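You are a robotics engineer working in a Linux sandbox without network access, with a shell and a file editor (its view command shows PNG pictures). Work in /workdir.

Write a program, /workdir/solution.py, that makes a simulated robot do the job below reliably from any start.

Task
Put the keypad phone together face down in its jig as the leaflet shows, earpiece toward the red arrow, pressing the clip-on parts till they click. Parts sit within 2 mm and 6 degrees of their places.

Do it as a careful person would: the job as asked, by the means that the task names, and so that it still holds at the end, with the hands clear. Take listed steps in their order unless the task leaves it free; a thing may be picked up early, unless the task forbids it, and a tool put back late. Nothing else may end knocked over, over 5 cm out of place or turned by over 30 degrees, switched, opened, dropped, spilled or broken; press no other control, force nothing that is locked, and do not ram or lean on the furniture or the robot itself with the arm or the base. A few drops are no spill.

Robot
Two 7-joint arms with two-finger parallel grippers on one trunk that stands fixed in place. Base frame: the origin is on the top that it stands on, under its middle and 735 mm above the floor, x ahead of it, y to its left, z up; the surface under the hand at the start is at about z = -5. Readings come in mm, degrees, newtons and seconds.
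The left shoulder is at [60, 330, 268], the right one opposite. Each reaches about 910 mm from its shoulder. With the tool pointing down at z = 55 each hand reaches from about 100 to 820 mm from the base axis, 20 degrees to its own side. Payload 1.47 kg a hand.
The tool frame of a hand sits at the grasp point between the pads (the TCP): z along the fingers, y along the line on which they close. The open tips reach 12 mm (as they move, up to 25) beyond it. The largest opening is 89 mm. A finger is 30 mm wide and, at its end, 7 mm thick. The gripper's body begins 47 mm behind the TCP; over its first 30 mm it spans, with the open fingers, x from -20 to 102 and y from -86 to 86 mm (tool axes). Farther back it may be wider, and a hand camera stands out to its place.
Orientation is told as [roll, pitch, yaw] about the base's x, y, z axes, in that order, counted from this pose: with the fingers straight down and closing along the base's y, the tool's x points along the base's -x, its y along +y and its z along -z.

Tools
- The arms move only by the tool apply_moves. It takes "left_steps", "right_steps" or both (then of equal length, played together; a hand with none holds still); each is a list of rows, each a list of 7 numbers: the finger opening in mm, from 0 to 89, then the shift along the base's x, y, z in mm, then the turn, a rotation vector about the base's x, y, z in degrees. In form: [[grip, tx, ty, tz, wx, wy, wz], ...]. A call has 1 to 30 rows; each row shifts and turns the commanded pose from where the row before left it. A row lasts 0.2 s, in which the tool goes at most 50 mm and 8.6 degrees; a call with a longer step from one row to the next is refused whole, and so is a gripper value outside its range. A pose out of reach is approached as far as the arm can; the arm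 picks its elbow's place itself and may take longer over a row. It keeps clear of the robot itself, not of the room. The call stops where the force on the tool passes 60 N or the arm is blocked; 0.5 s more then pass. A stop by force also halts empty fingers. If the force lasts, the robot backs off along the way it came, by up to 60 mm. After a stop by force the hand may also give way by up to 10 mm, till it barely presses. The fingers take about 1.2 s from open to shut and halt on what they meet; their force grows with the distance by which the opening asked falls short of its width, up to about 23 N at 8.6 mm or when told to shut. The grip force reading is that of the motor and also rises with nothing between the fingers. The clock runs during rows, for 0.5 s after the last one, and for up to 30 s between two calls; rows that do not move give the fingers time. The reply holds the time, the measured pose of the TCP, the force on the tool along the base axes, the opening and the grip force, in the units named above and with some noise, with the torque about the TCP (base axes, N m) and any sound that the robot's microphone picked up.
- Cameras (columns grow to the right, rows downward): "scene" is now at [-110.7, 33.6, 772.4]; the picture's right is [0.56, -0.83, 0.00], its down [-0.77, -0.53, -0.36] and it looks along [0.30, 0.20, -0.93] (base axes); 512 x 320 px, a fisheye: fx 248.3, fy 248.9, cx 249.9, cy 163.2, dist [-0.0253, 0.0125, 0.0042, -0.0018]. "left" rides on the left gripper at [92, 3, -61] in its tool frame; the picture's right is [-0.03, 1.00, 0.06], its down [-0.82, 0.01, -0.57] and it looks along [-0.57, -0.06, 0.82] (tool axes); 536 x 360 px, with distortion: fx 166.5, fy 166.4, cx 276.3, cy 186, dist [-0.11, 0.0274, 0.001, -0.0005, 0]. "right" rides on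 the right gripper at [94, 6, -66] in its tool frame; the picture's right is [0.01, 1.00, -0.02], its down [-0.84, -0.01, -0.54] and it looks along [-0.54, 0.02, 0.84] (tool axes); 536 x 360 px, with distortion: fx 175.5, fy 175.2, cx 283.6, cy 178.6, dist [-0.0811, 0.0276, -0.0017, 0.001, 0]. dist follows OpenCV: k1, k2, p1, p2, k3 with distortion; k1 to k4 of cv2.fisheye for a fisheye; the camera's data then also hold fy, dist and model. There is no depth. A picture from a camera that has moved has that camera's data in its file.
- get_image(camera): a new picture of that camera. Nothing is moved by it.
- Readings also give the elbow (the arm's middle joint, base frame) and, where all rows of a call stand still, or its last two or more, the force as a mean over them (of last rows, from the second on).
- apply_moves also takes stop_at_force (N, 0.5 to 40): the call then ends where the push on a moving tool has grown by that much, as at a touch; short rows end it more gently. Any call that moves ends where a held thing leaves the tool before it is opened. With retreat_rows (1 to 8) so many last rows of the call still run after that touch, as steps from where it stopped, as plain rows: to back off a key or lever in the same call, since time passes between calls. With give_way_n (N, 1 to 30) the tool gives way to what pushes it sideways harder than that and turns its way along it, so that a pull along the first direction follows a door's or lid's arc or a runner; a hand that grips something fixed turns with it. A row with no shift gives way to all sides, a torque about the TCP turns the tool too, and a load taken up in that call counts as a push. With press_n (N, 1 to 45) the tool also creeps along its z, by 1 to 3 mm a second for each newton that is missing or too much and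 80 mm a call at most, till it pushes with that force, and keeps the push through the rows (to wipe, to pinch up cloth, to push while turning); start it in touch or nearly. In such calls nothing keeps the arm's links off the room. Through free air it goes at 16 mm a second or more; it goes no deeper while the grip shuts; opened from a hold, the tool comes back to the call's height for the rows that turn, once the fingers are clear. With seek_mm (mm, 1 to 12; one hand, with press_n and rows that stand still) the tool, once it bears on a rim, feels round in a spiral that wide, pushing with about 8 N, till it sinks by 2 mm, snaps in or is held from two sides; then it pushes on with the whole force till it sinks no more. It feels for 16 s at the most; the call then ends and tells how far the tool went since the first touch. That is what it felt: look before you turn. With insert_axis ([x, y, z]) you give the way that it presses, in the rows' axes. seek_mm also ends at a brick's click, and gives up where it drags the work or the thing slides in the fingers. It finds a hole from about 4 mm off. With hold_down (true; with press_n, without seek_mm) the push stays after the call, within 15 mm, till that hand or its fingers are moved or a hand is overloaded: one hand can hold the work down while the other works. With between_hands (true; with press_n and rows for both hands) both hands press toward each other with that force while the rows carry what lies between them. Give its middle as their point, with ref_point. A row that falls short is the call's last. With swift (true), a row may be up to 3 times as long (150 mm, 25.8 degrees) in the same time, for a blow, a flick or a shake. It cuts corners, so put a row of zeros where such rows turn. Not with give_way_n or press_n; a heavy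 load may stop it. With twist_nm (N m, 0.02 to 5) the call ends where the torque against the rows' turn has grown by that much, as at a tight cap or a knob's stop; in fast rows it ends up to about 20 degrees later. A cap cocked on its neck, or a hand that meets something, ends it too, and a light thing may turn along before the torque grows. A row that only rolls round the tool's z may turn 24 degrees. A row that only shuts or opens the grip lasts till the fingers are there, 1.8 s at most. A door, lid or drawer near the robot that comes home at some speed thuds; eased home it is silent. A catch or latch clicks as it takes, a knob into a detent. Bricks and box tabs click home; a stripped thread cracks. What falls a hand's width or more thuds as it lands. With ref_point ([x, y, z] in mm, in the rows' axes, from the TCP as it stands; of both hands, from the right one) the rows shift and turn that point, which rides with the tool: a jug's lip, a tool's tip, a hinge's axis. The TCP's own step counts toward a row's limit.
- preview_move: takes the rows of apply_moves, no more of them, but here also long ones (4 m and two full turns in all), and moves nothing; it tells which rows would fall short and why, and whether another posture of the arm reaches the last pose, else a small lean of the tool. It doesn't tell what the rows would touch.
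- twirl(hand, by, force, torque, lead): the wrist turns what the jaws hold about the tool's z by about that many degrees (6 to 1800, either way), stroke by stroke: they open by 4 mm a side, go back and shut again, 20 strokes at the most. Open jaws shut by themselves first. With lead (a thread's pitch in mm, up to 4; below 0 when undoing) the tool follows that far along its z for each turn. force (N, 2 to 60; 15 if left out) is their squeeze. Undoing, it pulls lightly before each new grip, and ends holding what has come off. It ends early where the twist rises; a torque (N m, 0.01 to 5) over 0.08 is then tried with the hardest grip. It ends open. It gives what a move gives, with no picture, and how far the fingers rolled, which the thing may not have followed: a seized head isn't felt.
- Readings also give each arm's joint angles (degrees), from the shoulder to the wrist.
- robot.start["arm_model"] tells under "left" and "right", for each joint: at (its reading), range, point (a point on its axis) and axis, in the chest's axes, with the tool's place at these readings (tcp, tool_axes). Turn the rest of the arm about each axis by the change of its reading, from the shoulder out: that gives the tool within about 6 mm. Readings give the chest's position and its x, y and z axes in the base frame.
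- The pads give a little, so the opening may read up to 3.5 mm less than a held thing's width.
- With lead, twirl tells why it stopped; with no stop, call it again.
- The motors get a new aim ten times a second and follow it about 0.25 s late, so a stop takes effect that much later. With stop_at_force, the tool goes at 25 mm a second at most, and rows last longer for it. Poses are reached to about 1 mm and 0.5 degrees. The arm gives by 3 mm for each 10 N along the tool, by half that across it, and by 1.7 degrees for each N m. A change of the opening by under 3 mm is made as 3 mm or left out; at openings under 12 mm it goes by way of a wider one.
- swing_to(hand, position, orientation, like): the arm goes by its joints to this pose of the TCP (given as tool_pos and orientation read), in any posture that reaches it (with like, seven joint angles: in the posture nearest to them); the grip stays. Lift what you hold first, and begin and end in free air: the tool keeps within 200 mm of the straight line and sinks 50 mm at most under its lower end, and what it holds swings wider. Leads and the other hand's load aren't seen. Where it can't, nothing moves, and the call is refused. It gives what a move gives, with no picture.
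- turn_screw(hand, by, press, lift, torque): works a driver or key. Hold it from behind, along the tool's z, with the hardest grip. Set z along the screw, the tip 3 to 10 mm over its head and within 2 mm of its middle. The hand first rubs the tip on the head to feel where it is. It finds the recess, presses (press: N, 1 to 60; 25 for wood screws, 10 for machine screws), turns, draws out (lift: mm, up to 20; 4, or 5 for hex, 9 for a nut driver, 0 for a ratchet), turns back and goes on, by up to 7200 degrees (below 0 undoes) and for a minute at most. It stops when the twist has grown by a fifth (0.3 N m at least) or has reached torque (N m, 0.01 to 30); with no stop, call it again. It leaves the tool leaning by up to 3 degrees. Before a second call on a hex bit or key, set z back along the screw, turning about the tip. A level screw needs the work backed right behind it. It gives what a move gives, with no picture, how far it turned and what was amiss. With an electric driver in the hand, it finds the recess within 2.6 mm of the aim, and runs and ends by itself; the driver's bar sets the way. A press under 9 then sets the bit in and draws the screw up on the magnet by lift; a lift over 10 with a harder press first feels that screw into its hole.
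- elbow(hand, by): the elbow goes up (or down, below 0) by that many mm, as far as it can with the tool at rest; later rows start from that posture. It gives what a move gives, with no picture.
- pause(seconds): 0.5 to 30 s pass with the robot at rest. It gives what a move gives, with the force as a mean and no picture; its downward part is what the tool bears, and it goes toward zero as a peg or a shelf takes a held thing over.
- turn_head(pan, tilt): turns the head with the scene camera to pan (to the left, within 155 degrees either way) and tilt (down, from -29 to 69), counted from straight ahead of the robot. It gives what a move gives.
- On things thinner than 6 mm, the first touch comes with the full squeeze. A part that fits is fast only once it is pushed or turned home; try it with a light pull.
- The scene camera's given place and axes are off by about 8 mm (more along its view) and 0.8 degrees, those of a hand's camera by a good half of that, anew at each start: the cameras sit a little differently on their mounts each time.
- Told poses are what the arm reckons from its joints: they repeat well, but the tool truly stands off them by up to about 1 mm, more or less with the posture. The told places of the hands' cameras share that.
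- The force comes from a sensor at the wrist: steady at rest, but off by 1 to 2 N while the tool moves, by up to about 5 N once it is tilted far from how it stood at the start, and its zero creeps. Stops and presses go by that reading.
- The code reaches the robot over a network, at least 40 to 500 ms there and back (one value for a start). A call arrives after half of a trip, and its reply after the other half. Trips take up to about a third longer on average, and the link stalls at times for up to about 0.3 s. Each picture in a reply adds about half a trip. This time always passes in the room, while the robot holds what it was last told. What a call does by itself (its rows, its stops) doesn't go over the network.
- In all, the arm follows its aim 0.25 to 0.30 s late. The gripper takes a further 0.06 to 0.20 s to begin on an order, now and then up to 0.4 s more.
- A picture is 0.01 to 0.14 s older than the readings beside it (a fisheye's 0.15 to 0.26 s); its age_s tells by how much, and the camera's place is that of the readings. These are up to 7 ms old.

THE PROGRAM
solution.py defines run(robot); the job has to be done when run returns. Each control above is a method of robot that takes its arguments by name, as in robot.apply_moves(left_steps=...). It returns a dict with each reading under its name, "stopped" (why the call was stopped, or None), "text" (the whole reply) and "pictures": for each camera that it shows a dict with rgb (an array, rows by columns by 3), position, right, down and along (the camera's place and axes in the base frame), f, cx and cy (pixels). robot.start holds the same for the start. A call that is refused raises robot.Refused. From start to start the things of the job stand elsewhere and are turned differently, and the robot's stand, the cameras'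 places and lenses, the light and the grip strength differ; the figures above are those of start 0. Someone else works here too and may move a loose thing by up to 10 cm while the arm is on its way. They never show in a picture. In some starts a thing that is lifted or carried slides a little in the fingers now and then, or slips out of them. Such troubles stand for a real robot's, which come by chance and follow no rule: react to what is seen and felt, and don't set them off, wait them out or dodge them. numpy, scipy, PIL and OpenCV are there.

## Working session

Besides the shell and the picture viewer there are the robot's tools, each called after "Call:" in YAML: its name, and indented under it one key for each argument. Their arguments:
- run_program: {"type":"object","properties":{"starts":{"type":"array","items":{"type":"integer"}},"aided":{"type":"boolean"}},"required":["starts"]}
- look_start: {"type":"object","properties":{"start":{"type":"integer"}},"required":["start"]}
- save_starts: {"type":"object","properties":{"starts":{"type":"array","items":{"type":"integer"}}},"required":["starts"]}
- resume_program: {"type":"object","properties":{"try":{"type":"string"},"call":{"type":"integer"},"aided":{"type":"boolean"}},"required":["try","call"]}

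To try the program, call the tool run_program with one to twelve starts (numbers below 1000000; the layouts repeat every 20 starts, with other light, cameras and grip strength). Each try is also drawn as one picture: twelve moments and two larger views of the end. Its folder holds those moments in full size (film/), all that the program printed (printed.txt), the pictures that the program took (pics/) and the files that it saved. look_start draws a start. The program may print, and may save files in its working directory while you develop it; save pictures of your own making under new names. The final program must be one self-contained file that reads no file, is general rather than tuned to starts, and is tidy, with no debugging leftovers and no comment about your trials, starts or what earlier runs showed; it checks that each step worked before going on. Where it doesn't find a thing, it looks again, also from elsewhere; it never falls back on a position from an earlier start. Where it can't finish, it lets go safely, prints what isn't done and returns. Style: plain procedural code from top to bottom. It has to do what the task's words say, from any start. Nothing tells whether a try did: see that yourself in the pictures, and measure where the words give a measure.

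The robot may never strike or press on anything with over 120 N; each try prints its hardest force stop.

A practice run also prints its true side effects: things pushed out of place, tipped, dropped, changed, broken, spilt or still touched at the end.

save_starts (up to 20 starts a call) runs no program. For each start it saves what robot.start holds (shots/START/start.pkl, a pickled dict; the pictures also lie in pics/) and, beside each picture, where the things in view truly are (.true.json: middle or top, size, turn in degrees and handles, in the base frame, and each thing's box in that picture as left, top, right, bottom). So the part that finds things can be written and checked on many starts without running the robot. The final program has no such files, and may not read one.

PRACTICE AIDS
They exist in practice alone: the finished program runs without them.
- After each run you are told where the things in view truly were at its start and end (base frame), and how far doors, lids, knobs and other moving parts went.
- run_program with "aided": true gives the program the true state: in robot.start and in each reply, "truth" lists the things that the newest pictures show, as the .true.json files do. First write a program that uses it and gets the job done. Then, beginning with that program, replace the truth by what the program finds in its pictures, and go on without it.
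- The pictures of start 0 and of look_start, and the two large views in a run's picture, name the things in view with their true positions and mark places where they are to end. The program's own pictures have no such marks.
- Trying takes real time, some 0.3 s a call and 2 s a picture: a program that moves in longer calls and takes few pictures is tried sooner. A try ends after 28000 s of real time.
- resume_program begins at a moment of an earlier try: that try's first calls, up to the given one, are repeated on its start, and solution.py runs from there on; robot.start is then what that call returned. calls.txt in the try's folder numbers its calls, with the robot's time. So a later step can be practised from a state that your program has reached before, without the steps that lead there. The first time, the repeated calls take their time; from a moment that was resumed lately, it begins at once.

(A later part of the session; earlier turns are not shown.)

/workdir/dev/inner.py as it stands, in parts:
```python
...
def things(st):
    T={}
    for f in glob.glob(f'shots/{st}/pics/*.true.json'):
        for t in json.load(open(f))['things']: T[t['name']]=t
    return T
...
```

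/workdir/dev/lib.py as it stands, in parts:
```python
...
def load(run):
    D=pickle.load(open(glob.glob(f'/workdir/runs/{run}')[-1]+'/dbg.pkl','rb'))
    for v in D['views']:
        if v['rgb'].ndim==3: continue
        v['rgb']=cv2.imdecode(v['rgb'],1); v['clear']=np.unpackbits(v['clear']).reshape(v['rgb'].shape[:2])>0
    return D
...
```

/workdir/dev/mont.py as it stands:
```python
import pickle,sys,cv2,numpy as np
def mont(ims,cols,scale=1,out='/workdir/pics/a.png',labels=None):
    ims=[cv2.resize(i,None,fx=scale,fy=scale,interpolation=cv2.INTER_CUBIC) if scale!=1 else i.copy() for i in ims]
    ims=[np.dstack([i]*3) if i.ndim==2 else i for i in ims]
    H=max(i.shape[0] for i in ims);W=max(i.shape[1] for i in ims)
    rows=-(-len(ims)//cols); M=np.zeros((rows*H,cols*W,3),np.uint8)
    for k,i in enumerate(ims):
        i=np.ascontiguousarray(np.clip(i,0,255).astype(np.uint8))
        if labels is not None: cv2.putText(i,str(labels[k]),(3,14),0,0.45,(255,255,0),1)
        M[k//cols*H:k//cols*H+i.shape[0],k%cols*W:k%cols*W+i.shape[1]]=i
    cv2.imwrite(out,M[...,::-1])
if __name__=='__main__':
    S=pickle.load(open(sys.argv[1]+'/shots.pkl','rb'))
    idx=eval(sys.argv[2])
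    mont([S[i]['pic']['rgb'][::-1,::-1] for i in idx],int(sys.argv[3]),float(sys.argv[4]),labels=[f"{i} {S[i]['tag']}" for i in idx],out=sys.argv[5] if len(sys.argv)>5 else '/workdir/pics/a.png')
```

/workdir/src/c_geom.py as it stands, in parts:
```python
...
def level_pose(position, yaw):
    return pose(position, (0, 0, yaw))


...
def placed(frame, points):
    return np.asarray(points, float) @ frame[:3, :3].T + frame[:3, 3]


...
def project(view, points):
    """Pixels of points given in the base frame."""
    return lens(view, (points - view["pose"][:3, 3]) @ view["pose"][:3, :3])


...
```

View /workdir/pics/inner_c.png

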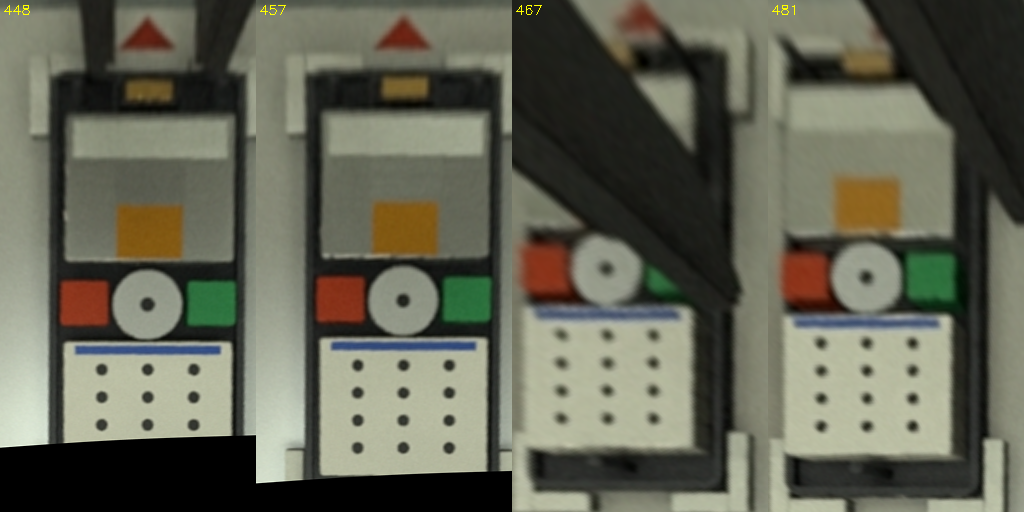

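View /workdir/pics/inner_d.png

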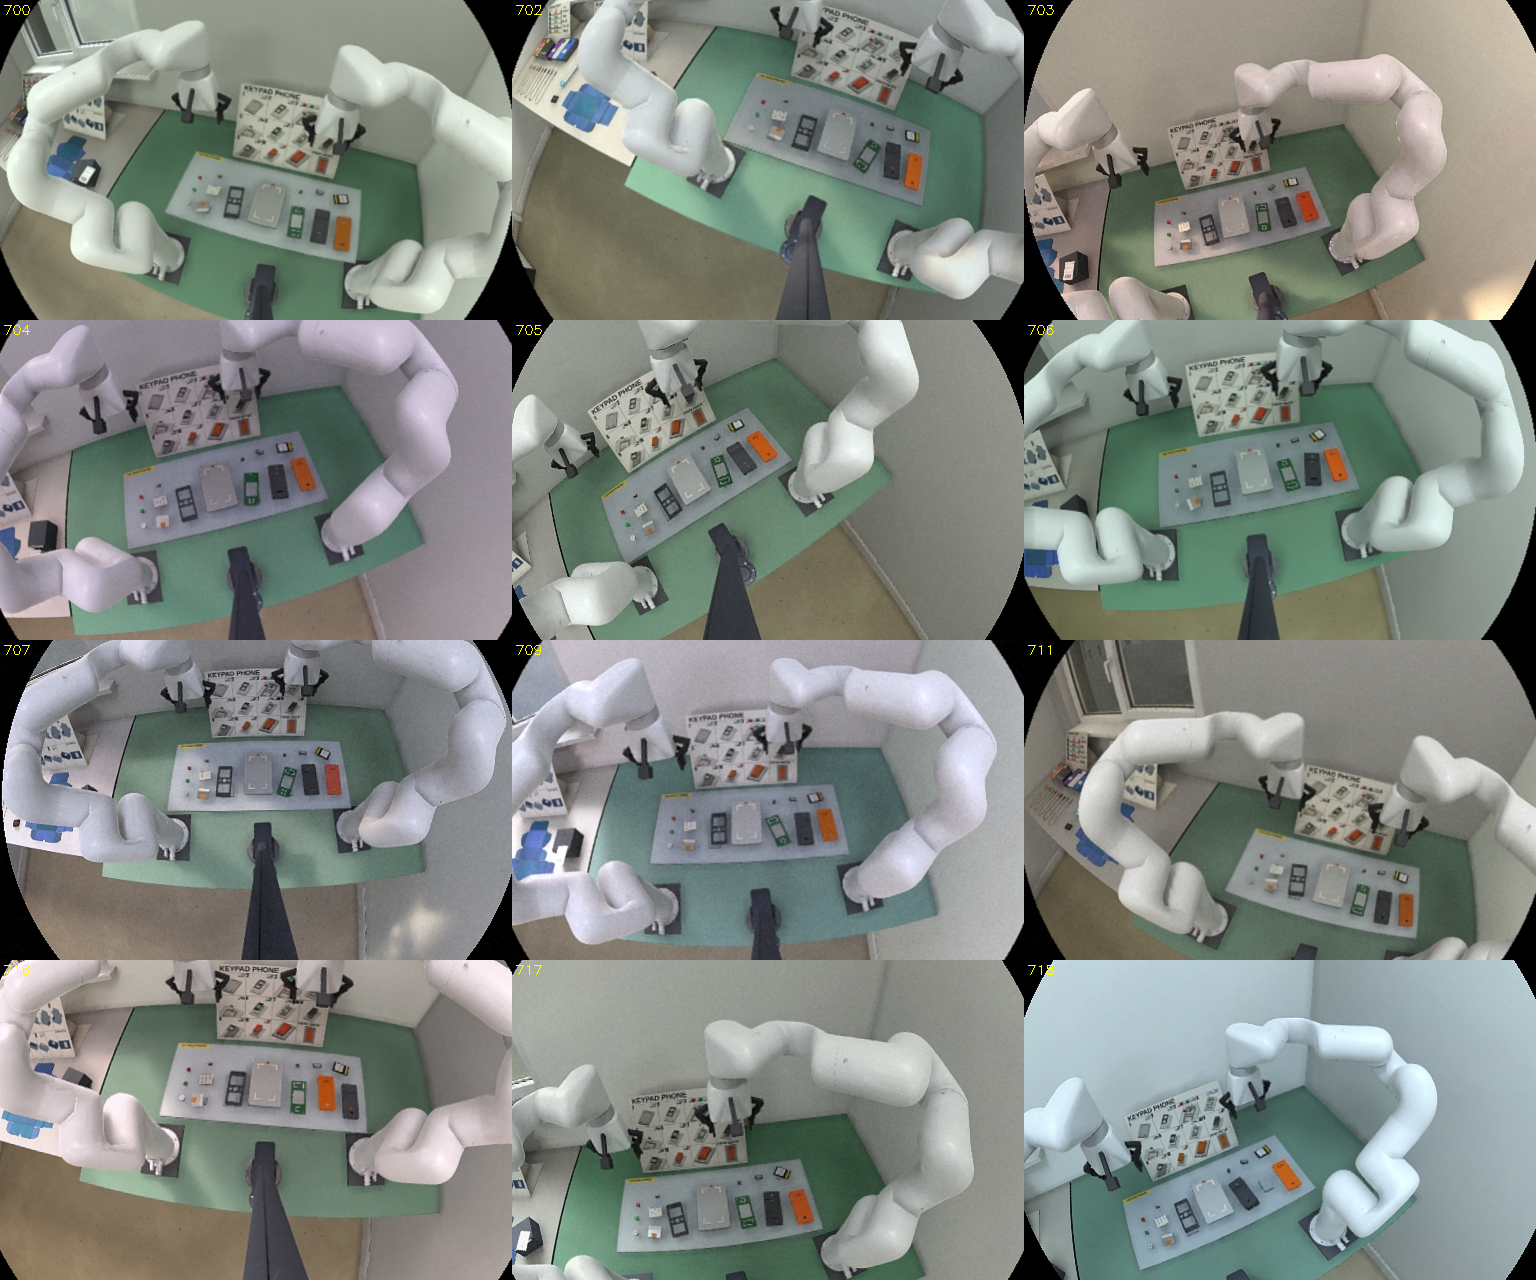

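```bash
cd /workdir && python3 - <<'E'
import sys,glob
sys.path[:0]=['/workdir','/workdir/dev']
from inner import *
def allviews(d):
    for f in glob.glob(d+'/pics/*.json'):
        if 'true' in f: continue
        v=json.load(open(f)); P=np.eye(4); P[:3,:3]=np.array([v['right'],v['down'],v['along']]).T; P[:3,3]=v['position']; v['pose']=P
        v['file']=f[:-5]+'.png'; yield v
A=[];B=[];L=[];LB=[]
for d in sorted(glob.glob('runs/064_start*')):
    st=d.split('start')[1]; t=things(st)['keypad phone leaflet']; c=np.array(t['centre']); w,dp,h=t['size']
    F=S.level_pose(c,t['yaw'])
    u,s=np.meshgrid(np.linspace(-.52,.52,500),np.linspace(.52,-.52,350))
    pts=S.placed(F,np.stack([u*w,s*dp*0.9-0.05*dp,s*h],-1))
    def rect(v):
        px=S.project(v,pts).astype(np.float32)
        return cv2.remap(cv2.imread(v['file'])[...,::-1],px[...,0],px[...,1],cv2.INTER_CUBIC)
    V=list(allviews(d))
    sc=sorted([v for v in V if 'scene' in v['file']],key=lambda v:v['file'])
    print(st,[v['file'][-13:] for v in sc])
    hv=[rect(v) for v in V if '/000_' in v['file'] and 'scene' not in v['file']]
    A.append(max(hv,key=lambda im:(im.mean(2)>90).mean())); L.append(st)
    B.append(max([rect(v) for v in sc],key=lambda im:(im.mean(2)>90).mean()))
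mont(A,3,out='pics/inner_e.png',labels=L); mont(B,3,out='pics/inner_f.png',labels=L)
E
```

```text
700 ['000_scene.png']
702 ['000_scene.png']
703 ['000_scene.png']
704 ['000_scene.png']
705 ['000_scene.png']
706 ['000_scene.png']
707 ['000_scene.png']
709 ['000_scene.png']
711 ['000_scene.png']
716 ['000_scene.png']
717 ['000_scene.png']
718 ['000_scene.png']
```

View /workdir/pics/inner_e.png

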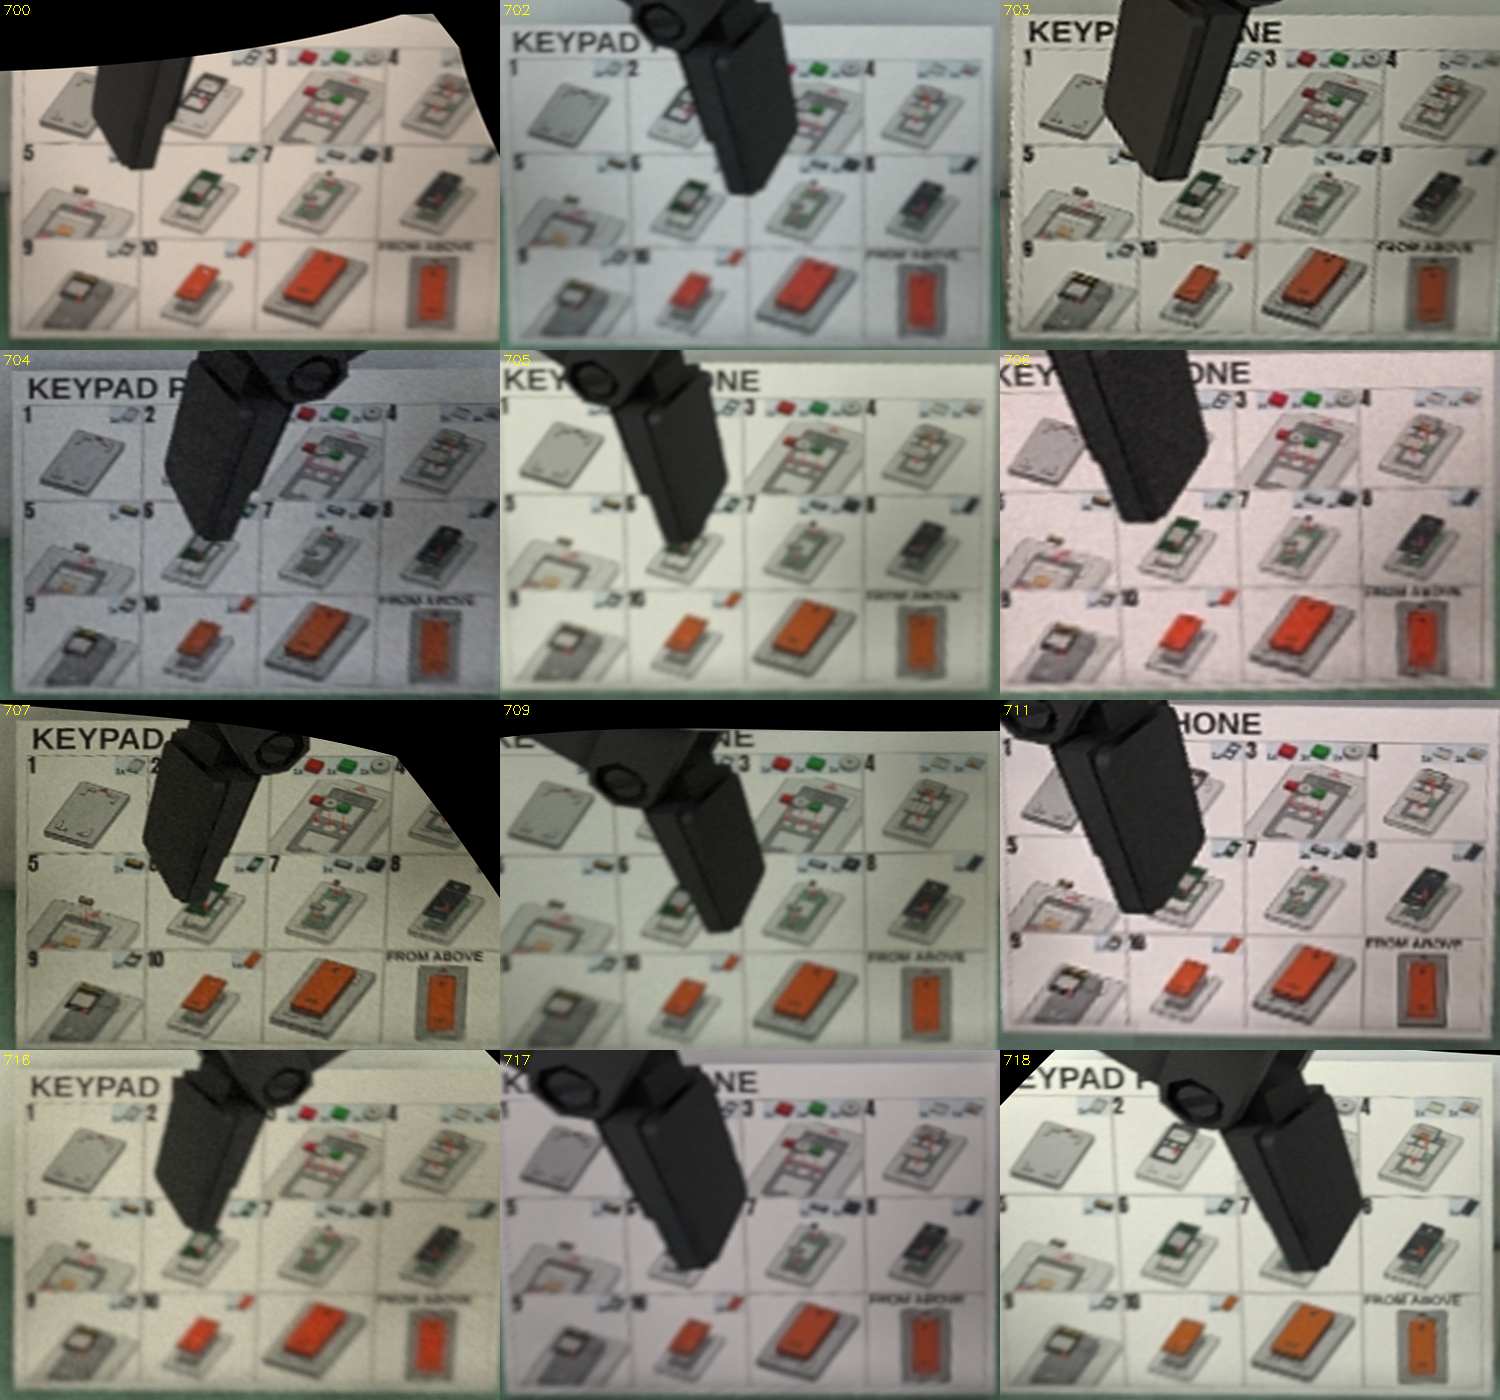

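View /workdir/pics/inner_f.png

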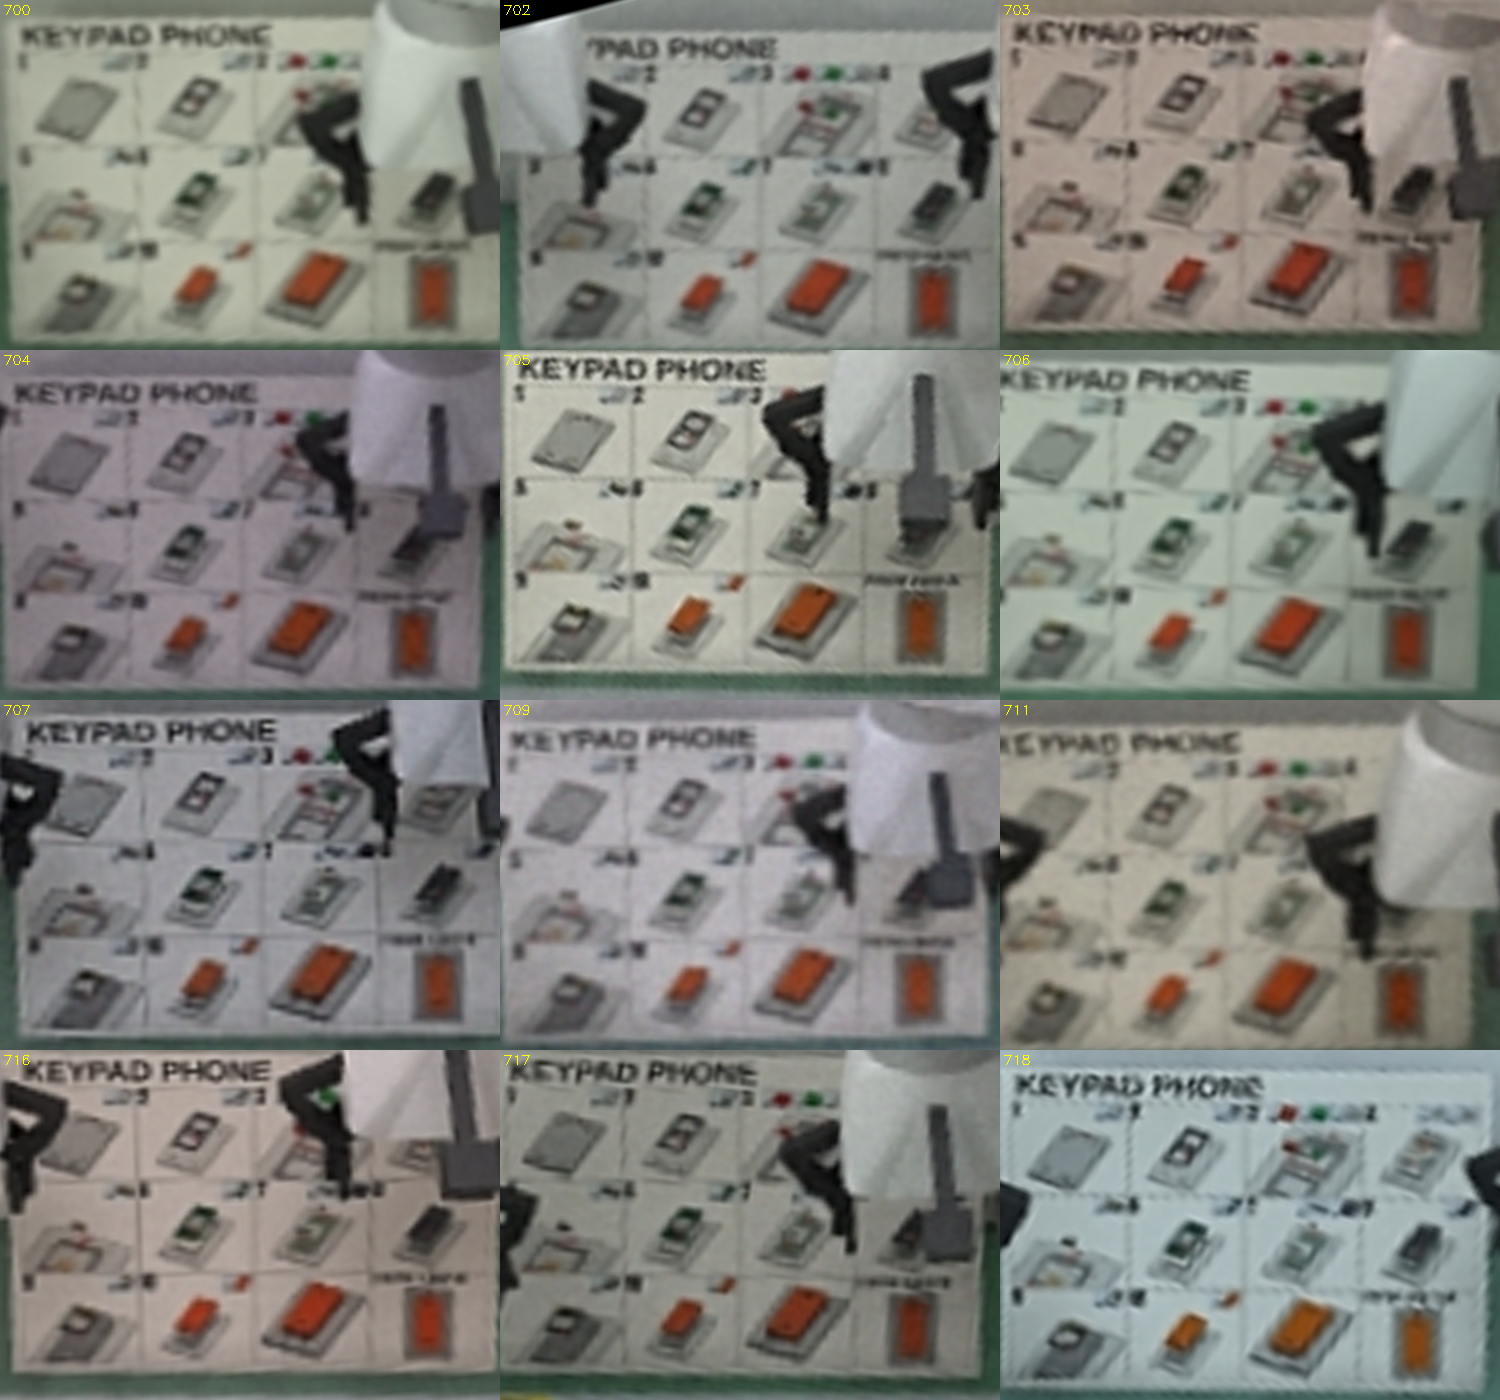

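```bash
cd /workdir && for d in runs/064_start*; do cmp -s solution.py $d/solution.py && echo "$d same file, clicks: $(grep -c 'clicked home' $d/printed.txt), $(tail -1 $d/printed.txt) $(tail -1 $d/calls.txt)"; done; grep -nE "open\(|imwrite|imread|pickle|truth" solution.py; python3 -m py_compile solution.py && echo compiles
```

```text
runs/064_start700 same file, clicks: 5, The phone is put together. 694 1015.0 s apply_moves
runs/064_start702 same file, clicks: 5, The phone is put together. 773 1304.7 s apply_moves
runs/064_start703 same file, clicks: 5, The phone is put together. 650 1078.3 s apply_moves
runs/064_start704 same file, clicks: 5, The phone is put together. 708 1169.0 s apply_moves
runs/064_start705 same file, clicks: 5, The phone is put together. 767 1356.5 s apply_moves
runs/064_start706 same file, clicks: 5, The phone is put together. 730 1217.2 s apply_moves
runs/064_start707 same file, clicks: 5, The phone is put together. 761 1272.5 s apply_moves
runs/064_start709 same file, clicks: 5, The phone is put together. 690 1162.1 s apply_moves
runs/064_start711 same file, clicks: 5, The phone is put together. 941 1590.2 s apply_moves
runs/064_start716 same file, clicks: 5, The phone is put together. 805 1202.7 s apply_moves
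runs/064_start717 same file, clicks: 5, The phone is put together. 720 1275.6 s apply_moves
runs/064_start718 same file, clicks: 5, The phone is put together. 888 1427.8 s apply_moves
compiles
```

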